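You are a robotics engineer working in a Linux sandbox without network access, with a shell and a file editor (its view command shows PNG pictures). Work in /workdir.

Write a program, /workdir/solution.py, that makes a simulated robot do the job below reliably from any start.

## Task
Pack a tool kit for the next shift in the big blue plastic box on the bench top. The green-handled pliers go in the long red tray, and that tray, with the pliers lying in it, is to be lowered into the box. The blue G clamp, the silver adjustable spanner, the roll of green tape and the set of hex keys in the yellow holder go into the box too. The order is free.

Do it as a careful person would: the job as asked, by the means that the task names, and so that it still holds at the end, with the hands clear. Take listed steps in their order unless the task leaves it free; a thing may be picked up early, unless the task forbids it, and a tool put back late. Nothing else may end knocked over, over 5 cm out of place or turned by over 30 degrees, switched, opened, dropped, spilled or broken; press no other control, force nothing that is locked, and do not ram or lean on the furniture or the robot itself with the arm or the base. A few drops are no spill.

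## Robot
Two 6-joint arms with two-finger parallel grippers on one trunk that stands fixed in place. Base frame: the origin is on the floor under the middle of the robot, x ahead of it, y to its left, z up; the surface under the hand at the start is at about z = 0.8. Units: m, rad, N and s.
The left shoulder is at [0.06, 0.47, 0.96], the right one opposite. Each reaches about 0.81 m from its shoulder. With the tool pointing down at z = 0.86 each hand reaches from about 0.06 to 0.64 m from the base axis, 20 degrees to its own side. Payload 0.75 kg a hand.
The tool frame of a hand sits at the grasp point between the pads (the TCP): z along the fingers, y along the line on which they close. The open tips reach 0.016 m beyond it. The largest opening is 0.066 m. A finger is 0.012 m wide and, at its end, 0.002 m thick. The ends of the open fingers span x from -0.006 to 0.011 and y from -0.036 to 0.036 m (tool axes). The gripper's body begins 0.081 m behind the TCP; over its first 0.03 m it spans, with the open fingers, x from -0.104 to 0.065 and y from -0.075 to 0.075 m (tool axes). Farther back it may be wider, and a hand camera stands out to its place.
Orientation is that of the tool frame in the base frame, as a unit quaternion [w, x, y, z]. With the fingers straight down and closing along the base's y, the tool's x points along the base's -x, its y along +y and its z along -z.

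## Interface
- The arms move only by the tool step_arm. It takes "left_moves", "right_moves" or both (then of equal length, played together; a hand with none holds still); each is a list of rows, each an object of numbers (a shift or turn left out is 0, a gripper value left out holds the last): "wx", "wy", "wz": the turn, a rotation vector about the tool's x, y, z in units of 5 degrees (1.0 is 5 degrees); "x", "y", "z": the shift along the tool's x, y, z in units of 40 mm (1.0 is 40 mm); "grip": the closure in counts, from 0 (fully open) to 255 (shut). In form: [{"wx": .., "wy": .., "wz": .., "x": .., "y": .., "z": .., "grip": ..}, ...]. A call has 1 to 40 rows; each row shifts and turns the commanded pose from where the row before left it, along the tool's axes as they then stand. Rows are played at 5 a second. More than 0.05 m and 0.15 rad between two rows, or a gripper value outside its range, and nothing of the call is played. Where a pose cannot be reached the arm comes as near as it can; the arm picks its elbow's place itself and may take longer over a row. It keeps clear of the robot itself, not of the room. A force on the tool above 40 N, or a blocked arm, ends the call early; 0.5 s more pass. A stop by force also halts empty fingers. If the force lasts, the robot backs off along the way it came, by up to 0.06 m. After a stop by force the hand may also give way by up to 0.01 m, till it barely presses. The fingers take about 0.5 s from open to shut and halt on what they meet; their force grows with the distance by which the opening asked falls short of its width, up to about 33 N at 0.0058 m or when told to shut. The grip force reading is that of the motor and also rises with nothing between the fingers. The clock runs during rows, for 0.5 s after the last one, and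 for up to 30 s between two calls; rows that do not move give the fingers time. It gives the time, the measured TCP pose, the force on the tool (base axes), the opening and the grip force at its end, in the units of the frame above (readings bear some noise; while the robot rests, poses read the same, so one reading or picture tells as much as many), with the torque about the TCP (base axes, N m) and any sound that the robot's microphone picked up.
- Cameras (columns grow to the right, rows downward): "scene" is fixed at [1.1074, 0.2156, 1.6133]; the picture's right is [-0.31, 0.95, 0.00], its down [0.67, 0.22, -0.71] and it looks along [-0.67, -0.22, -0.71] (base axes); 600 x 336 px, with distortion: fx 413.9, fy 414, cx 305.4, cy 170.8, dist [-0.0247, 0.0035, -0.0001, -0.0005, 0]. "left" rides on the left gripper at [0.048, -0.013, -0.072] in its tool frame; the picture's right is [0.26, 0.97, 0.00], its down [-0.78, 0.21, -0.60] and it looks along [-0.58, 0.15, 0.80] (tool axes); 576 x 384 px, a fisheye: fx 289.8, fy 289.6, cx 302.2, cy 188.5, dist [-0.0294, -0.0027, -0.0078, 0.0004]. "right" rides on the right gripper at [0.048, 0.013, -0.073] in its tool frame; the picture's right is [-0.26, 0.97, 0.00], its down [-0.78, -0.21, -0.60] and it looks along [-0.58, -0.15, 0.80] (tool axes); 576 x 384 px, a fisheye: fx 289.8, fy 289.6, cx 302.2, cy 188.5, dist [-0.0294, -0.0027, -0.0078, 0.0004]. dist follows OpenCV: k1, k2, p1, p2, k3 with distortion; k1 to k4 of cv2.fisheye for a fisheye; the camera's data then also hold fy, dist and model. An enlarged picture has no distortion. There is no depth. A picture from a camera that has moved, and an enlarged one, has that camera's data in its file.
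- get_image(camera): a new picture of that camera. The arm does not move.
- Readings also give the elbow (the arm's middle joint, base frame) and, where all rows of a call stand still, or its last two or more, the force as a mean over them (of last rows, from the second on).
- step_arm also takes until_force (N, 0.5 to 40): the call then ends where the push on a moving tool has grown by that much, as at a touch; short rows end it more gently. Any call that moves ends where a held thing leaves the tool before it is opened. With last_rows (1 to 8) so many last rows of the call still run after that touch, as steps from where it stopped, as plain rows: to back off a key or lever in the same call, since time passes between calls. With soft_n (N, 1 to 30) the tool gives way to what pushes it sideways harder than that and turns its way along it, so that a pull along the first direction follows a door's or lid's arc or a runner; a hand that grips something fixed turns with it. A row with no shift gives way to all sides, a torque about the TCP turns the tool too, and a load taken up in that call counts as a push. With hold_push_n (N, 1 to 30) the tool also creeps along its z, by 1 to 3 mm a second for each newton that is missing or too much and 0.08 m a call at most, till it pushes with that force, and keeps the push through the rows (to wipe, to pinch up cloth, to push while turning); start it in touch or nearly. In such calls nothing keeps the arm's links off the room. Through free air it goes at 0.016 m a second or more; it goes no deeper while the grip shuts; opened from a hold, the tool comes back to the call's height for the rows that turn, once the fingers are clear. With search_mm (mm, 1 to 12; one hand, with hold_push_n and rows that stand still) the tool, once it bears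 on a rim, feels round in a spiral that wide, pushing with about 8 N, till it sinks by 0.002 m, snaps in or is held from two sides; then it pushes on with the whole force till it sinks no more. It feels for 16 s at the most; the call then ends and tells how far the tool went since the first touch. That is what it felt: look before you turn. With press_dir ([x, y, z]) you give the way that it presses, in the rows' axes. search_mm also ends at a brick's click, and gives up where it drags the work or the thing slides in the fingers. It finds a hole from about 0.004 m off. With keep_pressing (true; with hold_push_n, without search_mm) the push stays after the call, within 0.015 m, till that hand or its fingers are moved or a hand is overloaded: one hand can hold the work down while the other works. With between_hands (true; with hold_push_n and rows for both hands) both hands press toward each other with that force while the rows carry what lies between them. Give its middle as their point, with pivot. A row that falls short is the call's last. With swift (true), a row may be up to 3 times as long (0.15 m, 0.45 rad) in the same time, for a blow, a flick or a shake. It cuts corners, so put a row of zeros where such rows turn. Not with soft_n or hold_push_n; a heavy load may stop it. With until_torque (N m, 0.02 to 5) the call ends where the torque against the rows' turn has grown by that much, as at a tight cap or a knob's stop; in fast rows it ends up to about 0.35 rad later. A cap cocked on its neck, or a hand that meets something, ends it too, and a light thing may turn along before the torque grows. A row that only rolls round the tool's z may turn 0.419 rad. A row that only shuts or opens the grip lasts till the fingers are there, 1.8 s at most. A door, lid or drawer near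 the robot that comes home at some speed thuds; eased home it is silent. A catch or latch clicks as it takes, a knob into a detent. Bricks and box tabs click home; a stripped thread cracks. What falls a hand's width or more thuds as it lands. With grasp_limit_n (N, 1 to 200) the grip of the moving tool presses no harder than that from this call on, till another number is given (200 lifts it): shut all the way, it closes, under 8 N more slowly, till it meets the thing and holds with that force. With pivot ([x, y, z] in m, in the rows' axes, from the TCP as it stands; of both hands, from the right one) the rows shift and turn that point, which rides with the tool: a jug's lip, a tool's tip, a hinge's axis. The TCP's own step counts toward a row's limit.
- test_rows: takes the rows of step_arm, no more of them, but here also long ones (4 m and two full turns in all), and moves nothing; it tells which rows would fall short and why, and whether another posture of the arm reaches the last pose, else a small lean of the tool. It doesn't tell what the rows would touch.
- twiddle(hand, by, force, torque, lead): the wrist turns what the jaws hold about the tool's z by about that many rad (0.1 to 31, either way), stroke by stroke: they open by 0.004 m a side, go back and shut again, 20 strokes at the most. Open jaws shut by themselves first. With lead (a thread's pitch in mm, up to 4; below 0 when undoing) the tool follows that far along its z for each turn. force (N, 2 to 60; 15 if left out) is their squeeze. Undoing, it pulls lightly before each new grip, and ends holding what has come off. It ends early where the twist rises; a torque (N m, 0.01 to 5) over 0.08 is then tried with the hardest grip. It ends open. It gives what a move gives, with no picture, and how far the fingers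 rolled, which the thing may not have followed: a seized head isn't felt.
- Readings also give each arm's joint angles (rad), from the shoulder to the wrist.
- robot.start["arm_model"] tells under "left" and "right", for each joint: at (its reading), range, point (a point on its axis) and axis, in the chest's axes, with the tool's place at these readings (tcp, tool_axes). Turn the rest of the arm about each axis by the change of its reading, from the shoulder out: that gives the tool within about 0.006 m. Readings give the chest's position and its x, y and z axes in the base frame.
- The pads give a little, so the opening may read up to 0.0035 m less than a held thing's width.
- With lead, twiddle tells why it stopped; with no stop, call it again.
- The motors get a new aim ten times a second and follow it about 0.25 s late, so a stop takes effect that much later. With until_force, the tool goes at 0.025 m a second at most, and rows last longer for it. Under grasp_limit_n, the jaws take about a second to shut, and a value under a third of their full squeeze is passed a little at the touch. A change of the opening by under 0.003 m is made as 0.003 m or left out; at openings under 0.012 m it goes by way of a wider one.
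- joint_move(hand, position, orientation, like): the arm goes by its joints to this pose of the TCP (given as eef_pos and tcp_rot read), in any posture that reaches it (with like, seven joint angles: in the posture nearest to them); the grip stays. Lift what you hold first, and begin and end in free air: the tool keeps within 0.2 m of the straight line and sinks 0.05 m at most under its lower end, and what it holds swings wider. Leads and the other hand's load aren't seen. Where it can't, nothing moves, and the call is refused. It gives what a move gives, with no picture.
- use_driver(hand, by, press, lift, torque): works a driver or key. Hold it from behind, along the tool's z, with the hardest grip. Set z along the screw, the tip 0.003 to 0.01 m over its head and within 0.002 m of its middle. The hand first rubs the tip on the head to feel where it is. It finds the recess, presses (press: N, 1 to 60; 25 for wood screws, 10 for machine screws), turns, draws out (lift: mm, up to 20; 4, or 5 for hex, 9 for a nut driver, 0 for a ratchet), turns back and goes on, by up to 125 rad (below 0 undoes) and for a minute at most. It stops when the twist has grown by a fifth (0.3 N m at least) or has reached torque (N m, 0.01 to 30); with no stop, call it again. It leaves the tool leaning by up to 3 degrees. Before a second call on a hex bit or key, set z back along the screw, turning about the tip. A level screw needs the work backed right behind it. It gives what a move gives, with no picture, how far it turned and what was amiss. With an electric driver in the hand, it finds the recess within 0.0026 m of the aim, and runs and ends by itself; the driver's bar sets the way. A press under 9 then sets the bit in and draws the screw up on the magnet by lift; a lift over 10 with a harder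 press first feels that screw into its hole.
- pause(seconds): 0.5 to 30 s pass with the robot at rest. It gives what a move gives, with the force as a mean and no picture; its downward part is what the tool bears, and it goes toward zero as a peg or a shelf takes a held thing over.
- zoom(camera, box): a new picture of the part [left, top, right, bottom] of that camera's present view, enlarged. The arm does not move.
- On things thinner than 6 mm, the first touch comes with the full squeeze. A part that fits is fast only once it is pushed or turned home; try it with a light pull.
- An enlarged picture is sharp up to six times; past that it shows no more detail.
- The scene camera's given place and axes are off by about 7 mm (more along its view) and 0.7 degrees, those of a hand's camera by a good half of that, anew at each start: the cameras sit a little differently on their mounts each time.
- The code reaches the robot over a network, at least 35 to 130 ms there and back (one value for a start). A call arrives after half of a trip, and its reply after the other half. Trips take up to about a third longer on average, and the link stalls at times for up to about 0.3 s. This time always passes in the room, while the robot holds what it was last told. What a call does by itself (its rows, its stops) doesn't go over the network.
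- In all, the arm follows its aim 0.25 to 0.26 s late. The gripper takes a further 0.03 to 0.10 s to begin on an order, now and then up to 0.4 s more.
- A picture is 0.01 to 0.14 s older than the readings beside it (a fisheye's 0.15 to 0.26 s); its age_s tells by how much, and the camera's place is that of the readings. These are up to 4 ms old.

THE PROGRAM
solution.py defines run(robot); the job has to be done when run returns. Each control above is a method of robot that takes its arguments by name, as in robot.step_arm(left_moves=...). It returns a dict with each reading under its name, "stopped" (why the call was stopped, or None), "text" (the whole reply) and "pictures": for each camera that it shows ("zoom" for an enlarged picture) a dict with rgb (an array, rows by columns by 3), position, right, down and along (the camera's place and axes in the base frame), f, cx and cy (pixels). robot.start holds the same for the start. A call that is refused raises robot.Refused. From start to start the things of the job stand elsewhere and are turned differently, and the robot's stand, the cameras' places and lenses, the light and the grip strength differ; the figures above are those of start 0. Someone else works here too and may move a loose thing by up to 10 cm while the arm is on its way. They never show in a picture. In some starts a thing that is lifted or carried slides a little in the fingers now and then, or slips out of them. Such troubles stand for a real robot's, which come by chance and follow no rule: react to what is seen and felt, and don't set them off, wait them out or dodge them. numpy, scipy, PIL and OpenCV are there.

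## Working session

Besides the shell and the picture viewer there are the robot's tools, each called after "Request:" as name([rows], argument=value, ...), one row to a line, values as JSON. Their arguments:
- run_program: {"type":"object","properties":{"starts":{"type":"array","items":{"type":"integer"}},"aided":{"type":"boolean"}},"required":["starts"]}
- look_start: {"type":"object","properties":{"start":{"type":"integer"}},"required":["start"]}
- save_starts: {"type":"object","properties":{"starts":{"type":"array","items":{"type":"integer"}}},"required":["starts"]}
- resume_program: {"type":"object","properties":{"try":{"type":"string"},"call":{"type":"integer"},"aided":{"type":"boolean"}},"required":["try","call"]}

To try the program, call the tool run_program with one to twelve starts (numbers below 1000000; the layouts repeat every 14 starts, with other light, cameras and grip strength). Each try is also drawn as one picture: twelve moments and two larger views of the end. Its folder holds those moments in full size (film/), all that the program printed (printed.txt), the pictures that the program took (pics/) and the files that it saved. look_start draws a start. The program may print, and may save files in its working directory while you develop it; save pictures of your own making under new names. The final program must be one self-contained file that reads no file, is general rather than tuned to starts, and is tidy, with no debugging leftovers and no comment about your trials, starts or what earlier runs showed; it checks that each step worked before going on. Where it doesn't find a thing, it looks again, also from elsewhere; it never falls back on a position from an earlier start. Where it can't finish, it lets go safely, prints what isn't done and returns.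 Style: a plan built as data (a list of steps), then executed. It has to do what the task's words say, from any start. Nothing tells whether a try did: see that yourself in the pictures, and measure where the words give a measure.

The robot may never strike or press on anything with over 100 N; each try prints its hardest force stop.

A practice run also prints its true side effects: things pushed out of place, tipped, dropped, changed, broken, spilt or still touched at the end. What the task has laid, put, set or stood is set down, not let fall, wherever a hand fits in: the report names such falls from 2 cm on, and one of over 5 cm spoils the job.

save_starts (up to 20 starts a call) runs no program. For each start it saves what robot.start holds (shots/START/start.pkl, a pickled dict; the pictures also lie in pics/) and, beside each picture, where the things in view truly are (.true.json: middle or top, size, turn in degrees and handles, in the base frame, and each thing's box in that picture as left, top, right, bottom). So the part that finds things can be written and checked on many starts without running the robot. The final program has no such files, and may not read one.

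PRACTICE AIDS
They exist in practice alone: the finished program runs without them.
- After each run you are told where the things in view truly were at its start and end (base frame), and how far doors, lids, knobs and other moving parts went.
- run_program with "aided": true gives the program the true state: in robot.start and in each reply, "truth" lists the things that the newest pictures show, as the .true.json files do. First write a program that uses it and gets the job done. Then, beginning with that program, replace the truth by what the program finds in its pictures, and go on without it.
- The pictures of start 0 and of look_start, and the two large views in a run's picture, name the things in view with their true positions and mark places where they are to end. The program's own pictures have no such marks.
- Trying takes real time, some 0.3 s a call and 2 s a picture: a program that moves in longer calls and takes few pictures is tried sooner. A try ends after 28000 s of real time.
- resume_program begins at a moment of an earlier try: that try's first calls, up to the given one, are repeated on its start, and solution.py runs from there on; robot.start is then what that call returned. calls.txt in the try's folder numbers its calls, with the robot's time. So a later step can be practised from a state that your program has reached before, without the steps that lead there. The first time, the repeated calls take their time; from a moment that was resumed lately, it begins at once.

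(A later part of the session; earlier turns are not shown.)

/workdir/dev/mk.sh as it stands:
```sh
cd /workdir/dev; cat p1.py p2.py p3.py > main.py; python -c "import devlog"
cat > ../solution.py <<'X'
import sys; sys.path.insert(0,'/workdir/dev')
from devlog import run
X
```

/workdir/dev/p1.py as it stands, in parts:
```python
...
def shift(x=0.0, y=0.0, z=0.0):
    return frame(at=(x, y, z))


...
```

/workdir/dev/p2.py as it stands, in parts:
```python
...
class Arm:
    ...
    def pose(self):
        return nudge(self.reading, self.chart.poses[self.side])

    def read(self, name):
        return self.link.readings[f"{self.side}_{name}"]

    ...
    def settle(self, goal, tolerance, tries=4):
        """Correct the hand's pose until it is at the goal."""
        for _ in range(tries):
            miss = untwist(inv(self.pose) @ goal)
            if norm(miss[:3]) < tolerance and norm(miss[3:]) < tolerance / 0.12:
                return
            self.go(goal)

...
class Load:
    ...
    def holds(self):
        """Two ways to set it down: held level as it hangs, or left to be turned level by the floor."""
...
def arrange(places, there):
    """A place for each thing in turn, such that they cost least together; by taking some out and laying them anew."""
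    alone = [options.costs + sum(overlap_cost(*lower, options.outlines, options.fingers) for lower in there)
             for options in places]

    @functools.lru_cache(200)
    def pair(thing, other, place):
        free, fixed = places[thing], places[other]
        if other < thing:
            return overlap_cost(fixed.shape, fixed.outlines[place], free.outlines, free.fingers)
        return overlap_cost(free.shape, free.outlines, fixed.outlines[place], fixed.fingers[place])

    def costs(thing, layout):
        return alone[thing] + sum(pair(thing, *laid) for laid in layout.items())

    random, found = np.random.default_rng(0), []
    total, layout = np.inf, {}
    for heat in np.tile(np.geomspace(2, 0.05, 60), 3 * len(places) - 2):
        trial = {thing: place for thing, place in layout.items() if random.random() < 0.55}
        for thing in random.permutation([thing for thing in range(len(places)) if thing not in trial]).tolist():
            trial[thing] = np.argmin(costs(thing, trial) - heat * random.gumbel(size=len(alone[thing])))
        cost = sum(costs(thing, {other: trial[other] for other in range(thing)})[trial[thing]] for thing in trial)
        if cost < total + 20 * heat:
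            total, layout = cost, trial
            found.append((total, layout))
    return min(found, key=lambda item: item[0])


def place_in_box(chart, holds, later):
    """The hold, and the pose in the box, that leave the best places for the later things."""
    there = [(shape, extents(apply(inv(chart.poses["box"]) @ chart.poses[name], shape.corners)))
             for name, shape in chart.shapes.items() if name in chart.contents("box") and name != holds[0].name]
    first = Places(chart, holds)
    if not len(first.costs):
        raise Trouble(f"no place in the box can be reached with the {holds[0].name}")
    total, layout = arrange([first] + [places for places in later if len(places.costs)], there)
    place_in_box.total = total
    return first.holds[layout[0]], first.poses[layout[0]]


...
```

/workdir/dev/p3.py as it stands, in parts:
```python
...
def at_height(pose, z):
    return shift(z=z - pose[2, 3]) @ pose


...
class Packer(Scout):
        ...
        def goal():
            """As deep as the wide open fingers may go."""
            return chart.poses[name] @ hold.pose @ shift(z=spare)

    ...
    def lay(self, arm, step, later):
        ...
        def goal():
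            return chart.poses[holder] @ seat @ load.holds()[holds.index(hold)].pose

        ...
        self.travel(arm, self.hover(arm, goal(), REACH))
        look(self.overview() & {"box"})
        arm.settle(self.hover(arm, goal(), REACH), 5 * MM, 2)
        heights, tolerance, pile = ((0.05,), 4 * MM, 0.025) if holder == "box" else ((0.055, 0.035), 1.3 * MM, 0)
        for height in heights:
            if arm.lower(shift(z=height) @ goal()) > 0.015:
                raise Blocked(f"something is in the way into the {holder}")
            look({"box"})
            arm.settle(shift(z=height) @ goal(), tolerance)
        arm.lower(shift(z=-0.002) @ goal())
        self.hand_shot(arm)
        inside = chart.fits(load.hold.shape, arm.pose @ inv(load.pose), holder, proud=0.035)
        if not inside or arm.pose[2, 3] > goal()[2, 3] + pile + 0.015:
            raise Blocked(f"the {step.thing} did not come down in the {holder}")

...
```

```bash
cd /workdir/dev; sed -n 290,365p p2.py; cat devlog.py | head -120; cat lg.sh sm.sh tr.sh; ls ../runs | tail -20
```

```text
    def strain(self, poses):
        """How hard these poses are on the arm's reach and its wrist; infinite if out of range."""
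        readings = self.as_read(poses)
        length = norm(self.span(readings), axis=-1)
        *_, roll, pitch, yaw = np.moveaxis(self.joints(readings), -1, 0)
        bent = np.arccos(-np.sin(pitch))
        turned = np.abs(yaw) + 0.5 * np.abs(roll)
        cost = 5 * ramp(length, 0.515, REACH) ** 4 + ramp(turned, 60 * DEG, 140 * DEG) ** 2 + ramp(bent, 1.8, 2.1)
        possible = (0.17 < length) & (length < REACH) & (turned < 140 * DEG) & (0.4 < bent) & (bent < 2.1)
        return np.where(possible, cost, np.inf)

    def drawn_in(self, pose, reach, span=None):
        """The pose, moved level toward the shoulder as far as this reach asks."""
        span = self.span(self.as_read(pose)) if span is None else span
        excess = max(0, 1 - np.sqrt(max(reach ** 2 - span[2] ** 2, 0)) / norm(span[:2]))
        return shift(*(-excess * span[:2])) @ pose

    def line(self, start, goal, pace):
        """Readings from start to goal: straight, and turning the way that the wrist allows."""
        ends = []
        for reading in (start, goal):
            heading = np.arctan2(*self.span(reading)[1::-1])
            yaw = heading + wrap(yaw_of(reading) - heading)
            ends.append(np.r_[untwist(frame(turn([0, 0, -yaw]) @ reading[:3, :3], reading[:3, 3])), yaw])
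        change = ends[1] - ends[0]
        count = int(max(norm(change[:3]) / pace, norm(change[3:]) / (4 * pace))) + 1
        between = [ends[0] + change * share for share in np.arange(1, count + 1) / count]
        between = [frame(turn([0, 0, p[6]]) @ turn(p[3:6]), p[:3]) for p in between]
        reach = np.clip(max(norm(self.span(start)), norm(self.span(goal))), EASY_REACH, REACH + 0.003)
        return [self.drawn_in(reading, reach, self.span(reading)) for reading in between]

    def play(self, rows):
        """Play rows; gives why they were stopped, if they were."""
        for first in range(0, len(rows), 40):
            before = self.reading
            reply = self.link.call("step_arm", **{self.side + "_moves": rows[first:first + 40]})
            moved = untwist(inv(before) @ self.reading)
            self.chart.loosen(self.side, spread(3, 3, 3, 1.3, 1.3, 1.3) * (norm(moved[:3]) / 0.3 + norm(moved[3:]) / 1.5))
            if reply["stopped"]:
                return reply["stopped"]
        return None

    def aims(self, path):
        """The commands that lead the soft joints along a path of readings, beginning with the present one."""
        weight = np.array([0, 0, -self.load.weight if self.load else 0])
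        idle = [IDLE + self.torques(reading, weight, np.cross(weight, WRIST * reading[:3, 2])) for reading in path]
        joints = self.joints(np.array(path))
        shares = [(self.effort - idle[0]) / self.friction(path[0])]
        limits = np.clip(shares[0], -1.5, -0.95), np.clip(shares[0], 0.95, 1.5)
        for change in np.diff(joints, axis=0):
            shares.append(np.clip(shares[-1] + 600 * change, *limits))
        return joints + GIVE * (np.array(idle) + np.array(shares) * [self.friction(reading) for reading in path])

    def move(self, goal, pace):
        """Go to a pose in a straight line, slowly where the arm is stretched; gives why it was stopped, if it was."""
        aims, rows = self.aims([self.reading] + self.line(self.reading, self.as_read(goal), pace)), []
        for before, after in zip(aims, aims[1:]):
            step = untwist(UPRIGHT @ inv(self.reading_at(before)) @ self.reading_at(after) @ UPRIGHT)
            swing = np.abs(after - before)[1:3].max() / np.interp(after[2], (0.75, 1.0), (0.025, 0.12))
            parts = int(max(norm(step[:3]) / 0.045, norm(step[3:]) / 0.14, swing)) + 1
            rows += [dict(zip(ROW_KEYS, (step / parts / ROW_UNITS).tolist()))] * parts
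        stopped = self.play(rows + [{}] * 2)
        self.check_grip()
        return stopped

    def check_grip(self):
        if self.load and self.read("width") < 0.4 * self.load.width:
            raise Trouble(f"the {self.unload(LEVEL)} slipped out of the fingers")

    def unload(self, covariance):
        """Put the load on the map as lying under the hand; gives its name."""
        load, chart, self.load = self.load, self.chart, None
        lying = self.pose @ inv(load.holds()[1].pose)
        lying[2, 3] = BENCH
        lying = flat(*lying[:2, 3], yaw_of(lying), chart.level(load.hold.name, lying))
        chart.put(load.hold.name, load.hold.shape, lying, covariance)
"""Development harness: logs what main.py does, with overlays, and compares with the truth when aided."""
import sys,time,os,pickle,traceback
import numpy as np, cv2
import main as M
from numpy.linalg import inv,norm
np.set_printoptions(suppress=True,linewidth=200,precision=1)
NAMES={'parts tote':'box','pin tray':'tray','pliers':'pliers','g clamp':'clamp','adjustable spanner':'spanner','insulating tape':'tape','hex key set':'hex keys','oil bottle':'bottle'}
S=dict(n=0,truth={},t=0,views=[],job=None,calls=0)
F=None
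def log(*a):
    print(f"[{S['t']:6.1f}]",*a,file=F,flush=True)
def p6(T):
    yaw=M.yaw_of(T); lean=M.untwist(M.frame(M.turn([0,0,-yaw])@T[:3,:3]))[3:5]
    return '(%.1f %.1f %.1f | %.1f %.1f yaw %.1f)'%(*(T[:3,3]*1000),*np.degrees(lean),np.degrees(yaw))
def wrap(obj,name,after=None,before=None):
    f=getattr(obj,name)
    def g(*a,**k):
        if before: before(*a,**k)
        r=f(*a,**k)
        if after: after(r,*a,**k)
        return r
    setattr(obj,name,g)
def flush():
    for v in S['views']:
        cv2.imwrite(f'ov/{v.number:03d}.jpg',v.draw,[cv2.IMWRITE_JPEG_QUALITY,88])
    S['views']=S['views'][-6:]
def draw(view,colour,contour,m,label,col):
    if not hasattr(view,'draw'): return
    eye=inv(m.pose)[:3,3]; pts,ways=contour(eye,max(.003,5*norm(eye)/view.f))
    uv=view.pixels(M.apply(m.pose,pts))
    for u in uv:
        if np.isfinite(u).all() and abs(u).max()<2000: cv2.circle(view.draw,(int(round(u[0])),int(round(u[1]))),1,col,-1)
    c=np.clip(np.median(uv,0),[0,12],[480,370]); cv2.putText(view.draw,label,(int(c[0]),int(c[1])),0,.4,col,1)
def install(robot):
    global F
    F=open('log.txt','w'); os.makedirs('ov',exist_ok=True); os.makedirs('shots',exist_ok=True)
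    def truth(r):
        for t in r.get('truth') or []:
            if t['name'] in NAMES: S['truth'][NAMES[t['name']]]=t
    truth(robot.start)
    def view_init(r,v,pic,*a,**k):
        v.number=S['n']; S['n']+=1; v.draw=np.ascontiguousarray(pic['rgb'][...,::-1]); S['views'].append(v)
        cv2.putText(v.draw,str(v.number),(4,16),0,.6,(0,255,255),2)
    wrap(M.View,'__init__',view_init)
    def called(r,link,control,**k):
        S['t']=r.get('t',S['t']); truth(r); S['calls']+=1
        if control=='step_arm':
            for side in M.SIDES:
                rows=k.get(side+'_moves')
                if rows:
                    o={a:b for a,b in k.items() if 'moves' not in a}
                    S['line']=f"   #{S['calls']} {side[0]}{len(rows)} F {np.array(r[side+'_contact_force']).round().astype(int)} w {r[side+'_width']*1000:.1f}"+(' STOP '+r['stopped'].replace('the force on the tool changed by as much as was asked; the commanded pose now lies on the row','').replace("'s line, as far along as the tool got",'guard') if r['stopped'] else '')
                    if 'grip' in rows[0]: log(S['line'],'grip %.0f'%rows[0]['grip'],'gf %.1f'%r[side+'_gripper_force'])
            extra=[l for l in r['text'].split('\n') if l and not l.startswith(('t:','left_','right_','chest','left joints','right joints'))]
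            extra=[l for l in extra if 'as was asked' not in l and 'stops so far' not in l and 'passed its limit' not in l and 'hardest press' not in l]
            if extra: log('   TEXT',extra)
    wrap(M.Link,'call',called)
    def moved(r,arm,goal,*a,**k):
        poses=[goal]
        d=M.untwist(inv(poses[-1])@arm.pose)
        log(S['line'],f"-> {p6(poses[-1])} miss {(arm.pose[:3,3]-poses[-1][:3,3])*1000} {np.degrees(norm(d[3:])):.1f} L{1000*norm(arm.span(arm.reading)):.0f} b{arm.burden(-1):.1f}/{arm.burden(1):.1f}")
    wrap(M.Arm,'move',moved)
    fit=M.fit
    def fit2(view,colour,contour,*a,**k):
        m=fit(view,colour,contour,*a,**k); S['last']=(view,colour,contour,m); return m
    M.fit=fit2
    def err(chart,name):
        t=S['truth'].get(name)
        if not t: return ''
        P=chart.poses[name]; c=P[:3,3]+(P[:3,1]*-.0075 if name=='pliers' else 0); per=chart.shapes[name].period
        return 'err %s yaw %.1f'%((c-[*t['centre'][:2],t['foot_top_z'][0]])*1000,np.degrees(M.wrap(M.yaw_of(P)-np.radians(t['yaw']),per)) if per else 0)
    def tracked(r,chart,shot,name):
        m=r[0]
        if m.in_view>.1:
            draw(*S['last'][:3],m,f'{name} {m.support:.2f}',(0,255,0) if r[1] else (0,0,255))
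            log(f"  v{shot.view.number} {shot.sensor} track {name} {m.support:.2f}/{m.in_view:.2f} {'ok' if r[1] else 'FAIL'} {p6(chart.poses[name])} {err(chart,name)}")
    wrap(M.Map,'track',tracked)
    def sought(r,chart,shot,name,area):
        log(f"  v{shot.view.number} {shot.sensor} seek {name}",[f'{m.support:.2f}/{m.in_view:.2f}@{((chart.camera(shot)@m.pose)[:2,3]*1000).round()}' for s,m in r[:3]])
        for s,m in r[:1]: draw(shot.view,s.colour,s.contour,m,f'{name}? {m.score:.2f}',(255,0,255))
    wrap(M.Map,'seek',sought)
    wrap(M.Map,'adopt',lambda r,chart,shot,name,*a:log(f"  v{shot.view.number} adopt {name} {p6(chart.poses[name])} {err(chart,name)}"))
    def shot_done(r,job,*a,**k):
        if r is None: return
        v=r.view; e=cv2.Canny((v.blind*255).astype(np.uint8),50,100)>0; v.draw[e]=(255,255,0)
        loads={a.side:(a.load.hold.name,a.load.pose,M.SHAPES[a.load.hold.name].index(a.load.hold.shape),a.read('width')) for a in job.arms if a.load}
        pickle.dump(dict(pic=v.picture,white=v.white,blind=np.packbits(v.blind>0),sensor=r.sensor,anchor=r.anchor,mount=r.mount,poses=job.chart.poses,cov=job.chart.covariance,shapes={n:M.SHAPES[n].index(s) for n,s in job.chart.shapes.items()},loads=loads,truth=dict(S['truth']),widths={a.side:a.read('width') for a in job.arms}),open(f'shots/{v.number:03d}.pkl','wb'))
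        flush()
    wrap(M.Scout,'hand_shot',shot_done); wrap(M.Scout,'scene_shot',shot_done)
    def loaded(m,job,arm,view):
        draw(*S['last'][:3],m,f'held {m.support:.2f}',(0,255,255))
        log(f"  v{view.number} held {m.support:.2f}/{m.in_view:.2f} in hand {p6(inv(arm.load.pose))} world {p6(arm.pose@inv(arm.load.pose))}")
    wrap(M.Scout,'measure_load',loaded)
    wrap(M.Packer,'grasp',before=lambda job,h:log(f"PICK {h.name} {h.arm.side} cost {h.cost:.2f} hand {p6(h.pose)} armerr {np.degrees(M.untwist(job.chart.poses[h.arm.side])[3:])} {job.chart.poses[h.arm.side][:3,3]*1000}"))
    wrap(M.Arm,'feel_floor',lambda r,arm,pose:log('  FLOOR dz %.1f b %.1f'%(1000*(arm.chart.poses[arm.side][2,3]-S['z']),arm.burden(-1))),before=lambda arm,pose:S.update(z=arm.chart.poses[arm.side][2,3]))
    wrap(M.Packer,'lay',before=lambda job,*a:log("LAY"))
    wrap(M.Packer,'choose',lambda r,job,step,holds,later:log("CHOSE",step.thing,holds.index(r[0]),p6(r[1]),'L %.0f'%(1000*norm(r[0].arm.span(r[0].arm.as_read(M.shift(z=.14)@job.chart.poses[step.holder]@r[1]@r[0].pose))))))
    wrap(M.Packer,'set_aside',before=lambda job,n:log('ASIDE',n))
    wrap(M.Packer,'review',before=lambda job:log("REVIEW"))
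    wrap(M.Scout,'find',before=lambda job,n:log("FIND",n,'cpu %.0f'%time.process_time()))
    wrap(M.Trouble,'__init__',before=lambda t,*a:log("TROUBLE",*a))
def run(robot):
    install(robot)
    try: M.run(robot)
    except Exception:
        traceback.print_exc(); log(traceback.format_exc())
    flush(); log('END cpu %.0f calls %d views %d'%(time.process_time(),S['calls'],S['n']))
# lg.sh RUN from to [pattern to drop]
awk -v a=$2 -v b=$3 '{t=substr($0,2,6)+0} t>=a&&t<=b' /workdir/runs/$1/log.txt | grep -v "hardest press.*N.\]$\|stops so far\|${4:-track\|seek}" | sed 's/stopped in //; s/the force on the tool //; s/(the readings.*measured one//; s/ (right hand)//; s/ (left hand)//' | cut -c1-175
# sm.sh RUN [from to]
awk -v a=${2:-0} -v b=${3:-99999} '{t=substr($0,2,6)+0} t>=a&&t<=b' /workdir/runs/$1/log.txt | sed "s/'hardest press[^']*',\? \?//" | grep -v "TEXT \[\]" | grep "FLOOR\|PICK\|held\|TROUBLE\|STOP\|REVIEW\|ASIDE\|END\|TEXT\|Error\|grip 255" | sed 's/armerr.*//; s/stopped in //; s/the force on the tool //; s/world.*|/w/; s/(the readings.*//; s/; the commanded.*//; s/  */ /g' | cut -c1-125
for r in "$@"; do echo "== $r"; grep "TROUBLE\|STOP\|ASIDE\|END\|Error" /workdir/runs/$r/log.txt | grep -v "guard" | sed 's/armerr.*//; s/stopped in //; s/the force on the tool //' | cut -c1-170; done
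015_start2
015_start7
016_start2
016_start7
017_start2
017_start3
017_start4
017_start7
018_start1
018_start10
018_start3
018_start4
018_start5
018_start6
019_start1
019_start10
019_start3
019_start4
019_start5
019_start6
```

```bash
cd /workdir/dev; sh lg.sh 019_start4 325 356 | cut -c1-220 | head -120
```

```text
[ 329.4]    #221 r31 F [-22 -27 -12] w 20.9 -> (504.0 38.4 978.0 | -0.3 -38.5 yaw 45.0) miss [ 2.9 -0.9  7.8] 1.0 L586 b3.8/-8.0
[ 330.8]   v50 held 0.46/0.44 in hand (-12.6 -35.6 -14.9 | -38.3 0.1 yaw -90.2) world (531.7 12.2 966.3 | 1.0 0.4 yaw -45.4)
[ 333.1]    #225 r3 F [3 5 2] w 20.9 -> (504.0 38.4 978.0 | -0.3 -38.5 yaw 45.0) miss [0.9 1.9 4.1] 0.8 L587 b5.0/-6.9
[ 335.1]    #226 r7 F [20 24 -1] w 20.9 -> (504.8 39.9 960.6 | 0.0 -39.0 yaw 44.6) miss [0.6 1.5 2.5] 0.5 L582 b14.7/2.8
[ 336.9]    #227 r6 F [8 9 2] w 20.9 -> (504.6 39.5 939.2 | -0.1 -38.9 yaw 44.7) miss [-0.2  1.9  2.7] 0.7 L575 b7.9/-4.0
[ 338.4]    #228 r5 F [2 3 1] w 20.9 -> (504.4 39.1 917.7 | -0.1 -38.8 yaw 44.8) miss [1.2 0.8 8.7] 1.3 L570 b4.0/-7.9
[ 340.2]    #229 r6 F [-4 -5  0] w 20.9 -> (504.2 38.8 896.3 | -0.2 -38.6 yaw 44.9) miss [1.  2.1 1. ] 0.5 L568 b4.0/-7.8
[ 341.7]    #230 r5 F [-2  0  1] w 20.9 -> (504.0 38.4 874.8 | -0.3 -38.5 yaw 45.0) miss [1.4 2.6 4.8] 0.8 L565 b3.8/-8.0
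[ 342.8]   v51 held 0.42/0.69 in hand (-12.6 -35.6 -14.9 | -38.3 0.1 yaw -90.2) world (530.4 15.4 859.5 | 0.9 0.4 yaw -45.1)
[ 344.9]    #233 r4 F [0 0 0] w 20.9 STOP row 4: passed its limit at 40 N  -> (504.0 38.4 874.8 | -0.3 -38.5 yaw 45.0) miss [  0.   -0.9 -13.1] 1.0 L557 b20.2/8.3
[ 346.0]    #234 r3 F [ 9 11 -6] w 20.9 -> (504.0 38.4 874.8 | -0.3 -38.5 yaw 45.0) miss [ -0.6  -0.8 -13.9] 1.0 L557 b10.1/-1.8
[ 347.1]    #235 r4 F [0 1 0] w 20.9 STOP row 4: passed its limit at 40 N  -> (504.0 38.4 874.8 | -0.3 -38.5 yaw 45.0) miss [ -1.5  -1.5 -13.8] 1.2 L556 b19.8/7.9
[ 348.3]    #236 r3 F [-8 -8 -6] w 20.9 -> (504.0 38.4 874.8 | -0.3 -38.5 yaw 45.0) miss [ -1.5  -1.3 -13.4] 1.2 L557 b9.7/-2.2
[ 349.7]    #237 r4 F [ 22  25 -17] w 20.9 -> (504.0 38.4 874.8 | -0.3 -38.5 yaw 45.0) miss [  0.2  -0.8 -11.8] 1.1 L557 b24.7/12.8
[ 350.7]    #238 r3 F [ 0  1 -1] w 20.9 STOP row 3: passed its limit at 40 N  -> (504.0 38.4 874.8 | -0.3 -38.5 yaw 45.0) miss [ -1.   -0.6 -11.8] 1.3 L557 b27.7/15.8
[ 351.8]    #239 r3 F [5 7 2] w 20.9 -> (504.0 38.4 874.8 | -0.3 -38.5 yaw 45.0) miss [ -1.2  -2.3 -13.8] 1.3 L556 b5.2/-6.7
[ 353.2]    #240 r4 F [1 4 6] w 21.0 -> (503.4 37.3 841.9 | -0.5 -37.9 yaw 44.9) miss [ 2.6  4.2 14.4] 1.7 L556 b-0.1/-12.0
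[ 354.9]    #241 r6 F [-3 -2  6] w 21.6 -> (504.0 38.4 822.8 | -0.3 -38.5 yaw 45.0) miss [ 2.5  5.1 17.1] 2.5 L553 b-1.5/-13.4
[ 356.0]   v52 held 0.74/0.64 in hand (-19.2 -34.2 -18.4 | -44.4 5.3 yaw -93.4) world (529.5 17.6 813.8 | -3.5 6.3 yaw -45.1)
```

```bash
cd /workdir/dev; python - <<'E'
import re
s=open('p3.py').read()
s=s.replace("            arm.settle(shift(z=height) @ goal(), tolerance)\n","            arm.settle(at_height(goal(), arm.pose[2, 3]), tolerance)\n")
open('p3.py','w').write(s)
s=open('p2.py').read()
s=s.replace("""    total, layout = arrange([first] + [places for places in later if len(places.costs)], there)
    place_in_box.total = total
    return first.holds[layout[0]], first.poses[layout[0]]""","""    place = arrange([first] + [places for places in later if len(places.costs)], there)[0]
    return first.holds[place], first.poses[place]""")
s=s.replace("    return min(found, key=lambda item: item[0])\n","    return min(found, key=lambda item: item[0])[1]\n")
open('p2.py','w').write(s)
E
grep -n total plan2.py; sed -i 's/M\.place_in_box\.total/0/g' plan2.py; sh mk.sh; cat ../solution.py
```

```text
15:        out.append(f"{step.thing[:4]}: {desc(hold)} L{norm(hold.arm.span(c.poses[step.thing]@hold.pose))*1000:.0f}/{norm(hold.arm.span(shift(z=.14)@P))*1000:.0f} b{gap*1000:.0f}"+(f" T{place_in_box.total:.0f}" if step.holder=='box' else ''))
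import sys; sys.path.insert(0,'/workdir/dev')
from devlog import run
```

Request:
run_program(starts=[0,8,9,11,12,13,2,7], aided=true)

```text
start 0: the program ran to its end; ended at 531 s after 347 calls; force stops 0; side effects: none; picture: runs/020_start0/film.png
truly, at the start (base frame, m): pliers middle [0.38, 0.388, 0.808], turned 123.0 degrees; pin tray middle [0.538, 0.212, 0.812], turned -174.0 degrees; parts tote middle [0.44, -0.05, 0.86], turned -90.0 degrees; g clamp middle [0.415, -0.331, 0.813], turned 5.0 degrees; adjustable spanner middle [0.464, -0.45, 0.808], turned -170.0 degrees; insulating tape middle [0.66, -0.322, 0.809], turned 139.0 degrees; hex key set middle [0.601, 0.332, 0.814], turned -39.0 degrees
truly, at the end (base frame, m): pliers middle [0.305, -0.05, 0.816], turned 89.0 degrees; pin tray middle [0.297, -0.037, 0.816], turned 90.0 degrees; parts tote middle [0.44, -0.05, 0.86], turned -90.0 degrees; g clamp middle [0.529, -0.068, 0.817], turned 74.0 degrees; adjustable spanner middle [0.378, -0.074, 0.812], turned -76.0 degrees; insulating tape middle [0.402, 0.048, 0.813], turned -177.0 degrees; hex key set middle [0.45, -0.042, 0.818], turned -91.0 degrees
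truly, parts that move: emergency stop slides from 0 (shut) to 8 (open) mm: -0 at the start, -0 to -0 on the way, -0 at the end
The kit is packed.

start 8: the program ran to its end; ended at 567 s after 379 calls; force stops 0; side effects: none; picture: runs/020_start8/film.png
truly, at the start (base frame, m): pliers middle [0.401, 0.509, 0.808], turned 180.0 degrees; pin tray middle [0.435, 0.329, 0.812], turned -91.0 degrees; parts tote middle [0.45, -0.01, 0.86], turned -99.0 degrees; g clamp middle [0.547, -0.285, 0.813], turned 157.0 degrees; adjustable spanner middle [0.541, -0.437, 0.808], turned 177.0 degrees; insulating tape middle [0.754, -0.375, 0.809], turned -129.0 degrees; hex key set middle [0.65, 0.38, 0.814], turned -34.0 degrees
truly, at the end (base frame, m): pliers middle [0.328, -0.001, 0.816], turned 80.0 degrees; pin tray middle [0.322, 0.013, 0.816], turned -99.0 degrees; parts tote middle [0.45, -0.01, 0.86], turned -99.0 degrees; g clamp middle [0.523, -0.103, 0.817], turned -9.0 degrees; adjustable spanner middle [0.389, -0.008, 0.812], turned -99.0 degrees; insulating tape middle [0.543, 0.003, 0.813], turned -84.0 degrees; hex key set middle [0.491, 0.07, 0.818], turned 5.0 degrees
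Trouble: the clamp slipped out of the fingers.
The kit is packed.

start 9: the program ran to its end; ended at 707 s after 471 calls; force stops 1, the hardest at 48 N; side effects: none; picture: runs/020_start9/film.png
truly, at the start (base frame, m): pliers middle [0.317, 0.561, 0.808], turned -177.0 degrees; pin tray middle [0.497, 0.328, 0.812], turned -177.0 degrees; parts tote middle [0.358, 0.057, 0.86], turned 178.0 degrees; g clamp middle [0.357, -0.261, 0.813], turned -179.0 degrees; adjustable spanner middle [0.315, -0.371, 0.808], turned 179.0 degrees; insulating tape middle [0.612, -0.1, 0.809], turned -167.0 degrees; hex key set middle [0.526, 0.421, 0.814], turned -27.0 degrees; oil bottle cap middle [0.72, 0.182, 1.003], turned -90.0 degrees
truly, at the end (base frame, m): pliers middle [0.347, 0.183, 0.816], turned -2.0 degrees; pin tray middle [0.362, 0.188, 0.816], turned -3.0 degrees; parts tote middle [0.358, 0.057, 0.86], turned 178.0 degrees; g clamp middle [0.431, -0.013, 0.817], turned 73.0 degrees; adjustable spanner middle [0.33, -0.026, 0.812], turned -124.0 degrees; insulating tape middle [0.286, 0.041, 0.813], turned -84.0 degrees; hex key set middle [0.312, 0.095, 0.818], turned -2.0 degrees
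truly, parts that move: emergency stop slides from 0 (shut) to 8 (open) mm: -0 at the start, -0 to -0 on the way, -0 at the end
Trouble: the spanner slipped out of the fingers.
Trouble: the right arm was stopped: stopped in row 3 (right hand): the force on the tool passed its limit at 48 N (the readings are from after the stop); the commanded pose is now the measured one.
The kit is packed.

start 11: the program ran to its end; ended at 655 s after 421 calls; force stops 0; side effects: none; picture: runs/020_start11/film.png
truly, at the start (base frame, m): pliers middle [0.379, 0.43, 0.808], turned 58.0 degrees; pin tray middle [0.383, 0.212, 0.812], turned -169.0 degrees; parts tote middle [0.408, -0.106, 0.86], turned -84.0 degrees; g clamp middle [0.389, -0.356, 0.813], turned 4.0 degrees; adjustable spanner middle [0.42, -0.477, 0.808], turned 0.0 degrees; insulating tape middle [0.718, -0.353, 0.809], turned -175.0 degrees; hex key set middle [0.648, 0.149, 0.814], turned 104.0 degrees
truly, at the end (base frame, m): pliers middle [0.284, -0.126, 0.816], turned 96.0 degrees; pin tray middle [0.276, -0.123, 0.816], turned 95.0 degrees; parts tote middle [0.408, -0.106, 0.86], turned -84.0 degrees; g clamp middle [0.524, -0.073, 0.817], turned 82.0 degrees; adjustable spanner middle [0.441, -0.093, 0.812], turned 98.0 degrees; insulating tape middle [0.348, -0.026, 0.813], turned -121.0 degrees; hex key set middle [0.353, -0.155, 0.818], turned 81.0 degrees
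Trouble: the spanner is no longer where it was.
Trouble: the clamp slipped out of the fingers.
The kit is packed.

start 12: the program ran to its end; ended at 531 s after 342 calls; force stops 0; side effects: none; picture: runs/020_start12/film.png
truly, at the start (base frame, m): pliers middle [0.498, 0.403, 0.808], turned 31.0 degrees; pin tray middle [0.447, 0.264, 0.812], turned -166.0 degrees; parts tote middle [0.44, -0.019, 0.86], turned -90.0 degrees; g clamp middle [0.4, -0.309, 0.813], turned 0.0 degrees; adjustable spanner middle [0.405, -0.411, 0.808], turned 6.0 degrees; insulating tape middle [0.66, -0.343, 0.809], turned 72.0 degrees; hex key set middle [0.631, 0.296, 0.814], turned -112.0 degrees
truly, at the end (base frame, m): pliers middle [0.314, -0.037, 0.816], turned 89.0 degrees; pin tray middle [0.307, -0.025, 0.816], turned 90.0 degrees; parts tote middle [0.44, -0.019, 0.86], turned -90.0 degrees; g clamp middle [0.533, -0.04, 0.817], turned 62.0 degrees; adjustable spanner middle [0.378, -0.002, 0.812], turned 90.0 degrees; insulating tape middle [0.437, -0.077, 0.813], turned 37.0 degrees; hex key set middle [0.463, 0.032, 0.818], turned -87.0 degrees
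The kit is packed.

start 13: the program ran to its end; ended at 912 s after 642 calls; force stops 15, the hardest at 40 N; side effects: none; picture: runs/020_start13/film.png
truly, at the start (base frame, m): pliers middle [0.521, 0.412, 0.808], turned 128.0 degrees; pin tray middle [0.519, 0.273, 0.812], turned 1.0 degrees; parts tote middle [0.473, 0.001, 0.86], turned 4.0 degrees; g clamp middle [0.481, -0.287, 0.813], turned -173.0 degrees; adjustable spanner middle [0.398, -0.418, 0.808], turned -164.0 degrees; insulating tape middle [0.704, -0.208, 0.809], turned 44.0 degrees; hex key set middle [0.722, 0.328, 0.814], turned -6.0 degrees
truly, at the end (base frame, m): pliers middle [0.489, 0.14, 0.816], turned -176.0 degrees; pin tray middle [0.478, 0.132, 0.816], turned 3.0 degrees; parts tote middle [0.473, 0.001, 0.86], turned 4.0 degrees; g clamp middle [0.55, -0.025, 0.817], turned 95.0 degrees; adjustable spanner middle [0.443, -0.108, 0.812], turned 155.0 degrees; insulating tape middle [0.447, 0.042, 0.813], turned 83.0 degrees; hex key set middle [0.393, 0.023, 0.818], turned -101.0 degrees
Trouble: the clamp slipped out of the fingers.
Trouble: the right arm was stopped: stopped in row 3 (right hand): the force on the tool passed its limit at 40 N (the readings are from after the stop); the commanded pose is now the measured one.
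Trouble: the right arm was stopped: stopped in row 4 (right hand): the force on the tool passed its limit at 40 N (the readings are from after the stop); the commanded pose is now the measured one.
Trouble: the right arm was stopped: stopped in row 2 (right hand): the force on the tool passed its limit at 40 N (the readings are from after the stop); the commanded pose is now the measured one.
Trouble: the right arm was stopped: stopped in row 5 (right hand): the force on the tool passed its limit at 40 N (the readings are from after the stop); the commanded pose is now the measured one.
Trouble: the right arm was stopped: stopped in row 5 (right hand): the force on the tool passed its limit at 40 N (the readings are from after the stop); the commanded pose is now the measured one.
The kit is packed.

start 2: the program ran to its end; ended at 576 s after 380 calls; force stops 1, the hardest at 40 N; side effects: none; picture: runs/020_start2/film.png
truly, at the start (base frame, m): pliers middle [0.349, 0.45, 0.808], turned 26.0 degrees; pin tray middle [0.456, 0.314, 0.812], turned 7.0 degrees; parts tote middle [0.48, 0.0, 0.86], turned -90.0 degrees; g clamp middle [0.453, -0.276, 0.813], turned -24.0 degrees; adjustable spanner middle [0.402, -0.443, 0.808], turned -26.0 degrees; insulating tape middle [0.622, -0.382, 0.809], turned -172.0 degrees; hex key set middle [0.664, 0.295, 0.814], turned 106.0 degrees
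truly, at the end (base frame, m): pliers middle [0.534, 0.11, 0.816], turned -180.0 degrees; pin tray middle [0.517, 0.103, 0.816], turned 179.0 degrees; parts tote middle [0.48, 0.0, 0.86], turned -90.0 degrees; g clamp middle [0.581, -0.037, 0.817], turned -60.0 degrees; adjustable spanner middle [0.378, -0.03, 0.812], turned 119.0 degrees; insulating tape middle [0.507, -0.085, 0.813], turned 167.0 degrees; hex key set middle [0.45, -0.006, 0.818], turned 93.0 degrees
truly, parts that move: line start button slides from 0 (shut) to 6 (open) mm: -0 at the start, -0 to -0 on the way, -0 at the end
Trouble: the spanner is no longer where it was.
The kit is packed.

start 7: the program ran to its end; ended at 557 s after 357 calls; force stops 0; side effects: none; picture: runs/020_start7/film.png
truly, at the start (base frame, m): pliers middle [0.338, 0.546, 0.808], turned -38.0 degrees; pin tray middle [0.375, 0.329, 0.812], turned -2.0 degrees; parts tote middle [0.444, 0.05, 0.86], turned -90.0 degrees; g clamp middle [0.315, -0.223, 0.813], turned -159.0 degrees; adjustable spanner middle [0.548, -0.347, 0.808], turned -16.0 degrees; insulating tape middle [0.665, -0.242, 0.809], turned -80.0 degrees; hex key set middle [0.594, 0.37, 0.814], turned -47.0 degrees
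truly, at the end (base frame, m): pliers middle [0.518, 0.151, 0.816], turned -179.0 degrees; pin tray middle [0.507, 0.144, 0.816], turned 0.0 degrees; parts tote middle [0.444, 0.05, 0.86], turned -90.0 degrees; g clamp middle [0.327, 0.06, 0.817], turned -103.0 degrees; adjustable spanner middle [0.466, -0.022, 0.812], turned -15.0 degrees; insulating tape middle [0.444, 0.057, 0.813], turned 4.0 degrees; hex key set middle [0.54, 0.05, 0.818], turned -30.0 degrees
The kit is packed.
```

```bash
cd /workdir/dev; sh tr.sh 020_start9 020_start13 020_start8 020_start11 020_start2 | cut -c1-140
```

```text
== 020_start9
[  42.8] ASIDE tray
[ 313.7] TROUBLE the spanner slipped out of the fingers
[ 360.0]    #240 r3 F [-7  0  5] w 28.7 STOP row 3 (right hand): passed its limit at 48 N (the readings are from after the stop); the comman
[ 360.0] TROUBLE the right arm was stopped: row 3 (right hand): passed its limit at 48 N (the readings are from after the stop); the command
[ 707.1] END cpu 88 calls 471 views 90
== 020_start13
[  44.1] ASIDE tray
[ 382.4] TROUBLE the clamp slipped out of the fingers
[ 425.5]    #296 r11 F [5 4 0] w 20.4 STOP row 3 (right hand): passed its limit at 40 N (the readings are from after the stop); the commande
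[ 425.5] TROUBLE the right arm was stopped: row 3 (right hand): passed its limit at 40 N (the readings are from after the stop); the command
[ 426.8]    #297 r12 F [-1 -1  2] w 20.4 STOP row 4 (right hand): passed its limit at 40 N (the readings are from after the stop); the comma
[ 426.8] TROUBLE the right arm was stopped: row 4 (right hand): passed its limit at 40 N (the readings are from after the stop); the command
[ 476.8]    #334 r11 F [0 0 0] w 20.6 STOP row 4 (right hand): passed its limit at 40 N (the readings are from after the stop); the commande
[ 476.8] TROUBLE the right arm was stopped: row 4 (right hand): passed its limit at 40 N (the readings are from after the stop); the command
[ 478.1]    #335 r12 F [4 3 1] w 20.4 STOP row 4 (right hand): passed its limit at 40 N (the readings are from after the stop); the commande
[ 478.1] TROUBLE the right arm was stopped: row 4 (right hand): passed its limit at 40 N (the readings are from after the stop); the command
[ 693.5]    #486 r13 F [-18 -18  -2] w 21.6 STOP row 2 (right hand): passed its limit at 40 N (the readings are from after the stop); the co
[ 693.5] TROUBLE the right arm was stopped: row 2 (right hand): passed its limit at 40 N (the readings are from after the stop); the command
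[ 694.8]    #487 r14 F [-9 -9  1] w 21.6 STOP row 4 (right hand): passed its limit at 40 N (the readings are from after the stop); the comma
[ 694.8] TROUBLE the right arm was stopped: row 4 (right hand): passed its limit at 40 N (the readings are from after the stop); the command
[ 743.4]    #525 r11 F [4 4 1] w 20.6 STOP row 5 (right hand): passed its limit at 40 N (the readings are from after the stop); the commande
[ 743.4] TROUBLE the right arm was stopped: row 5 (right hand): passed its limit at 40 N (the readings are from after the stop); the command
[ 745.0]    #526 r13 F [6 6 0] w 20.6 STOP row 6 (right hand): passed its limit at 40 N (the readings are from after the stop); the commande
[ 745.0] TROUBLE the right arm was stopped: row 6 (right hand): passed its limit at 40 N (the readings are from after the stop); the command
[ 796.2]    #566 r11 F [5 6 0] w 20.6 STOP row 5 (right hand): passed its limit at 40 N (the readings are from after the stop); the commande
[ 796.2] TROUBLE the right arm was stopped: row 5 (right hand): passed its limit at 40 N (the readings are from after the stop); the command
[ 798.0]    #567 r12 F [4 5 0] w 20.6 STOP row 6 (right hand): passed its limit at 40 N (the readings are from after the stop); the commande
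[ 798.0] TROUBLE the right arm was stopped: row 6 (right hand): passed its limit at 40 N (the readings are from after the stop); the command
[ 860.8]    #611 r15 F [-1 -2  0] w 20.9 STOP row 3 (right hand): passed its limit at 40 N (the readings are from after the stop); the comma
[ 862.3]    #612 r21 F [2 3 1] w 20.9 STOP row 5 (right hand): passed its limit at 40 N (the readings are from after the stop); the commande
[ 864.0]    #613 r29 F [6 9 1] w 20.9 STOP row 6 (right hand): passed its limit at 40 N (the readings are from after the stop); the commande
[ 881.3]    #620 r7 F [-12 -10  -7] w 20.9 STOP row 5 (right hand): passed its limit at 40 N (the readings are from after the stop); the com
[ 892.3]    #628 r4 F [4 4 0] w 20.9 STOP row 4 (right hand): passed its limit at 40 N (the readings are from after the stop); the commanded
[ 912.0] END cpu 103 calls 642 views 122
== 020_start8
[ 319.4] TROUBLE the clamp slipped out of the fingers
[ 567.0] END cpu 92 calls 379 views 80
== 020_start11
[ 254.6] TROUBLE the spanner is no longer where it was
[ 391.8] TROUBLE the clamp slipped out of the fingers
[ 655.1] END cpu 98 calls 421 views 84
== 020_start2
[ 235.9] TROUBLE the spanner is no longer where it was
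[ 382.8]    #247 r5 F [-25 -26 -11] w 21.8 STOP row 5 (right hand): passed its limit at 40 N (the readings are from after the stop); the com
[ 575.7] END cpu 90 calls 380 views 80
```

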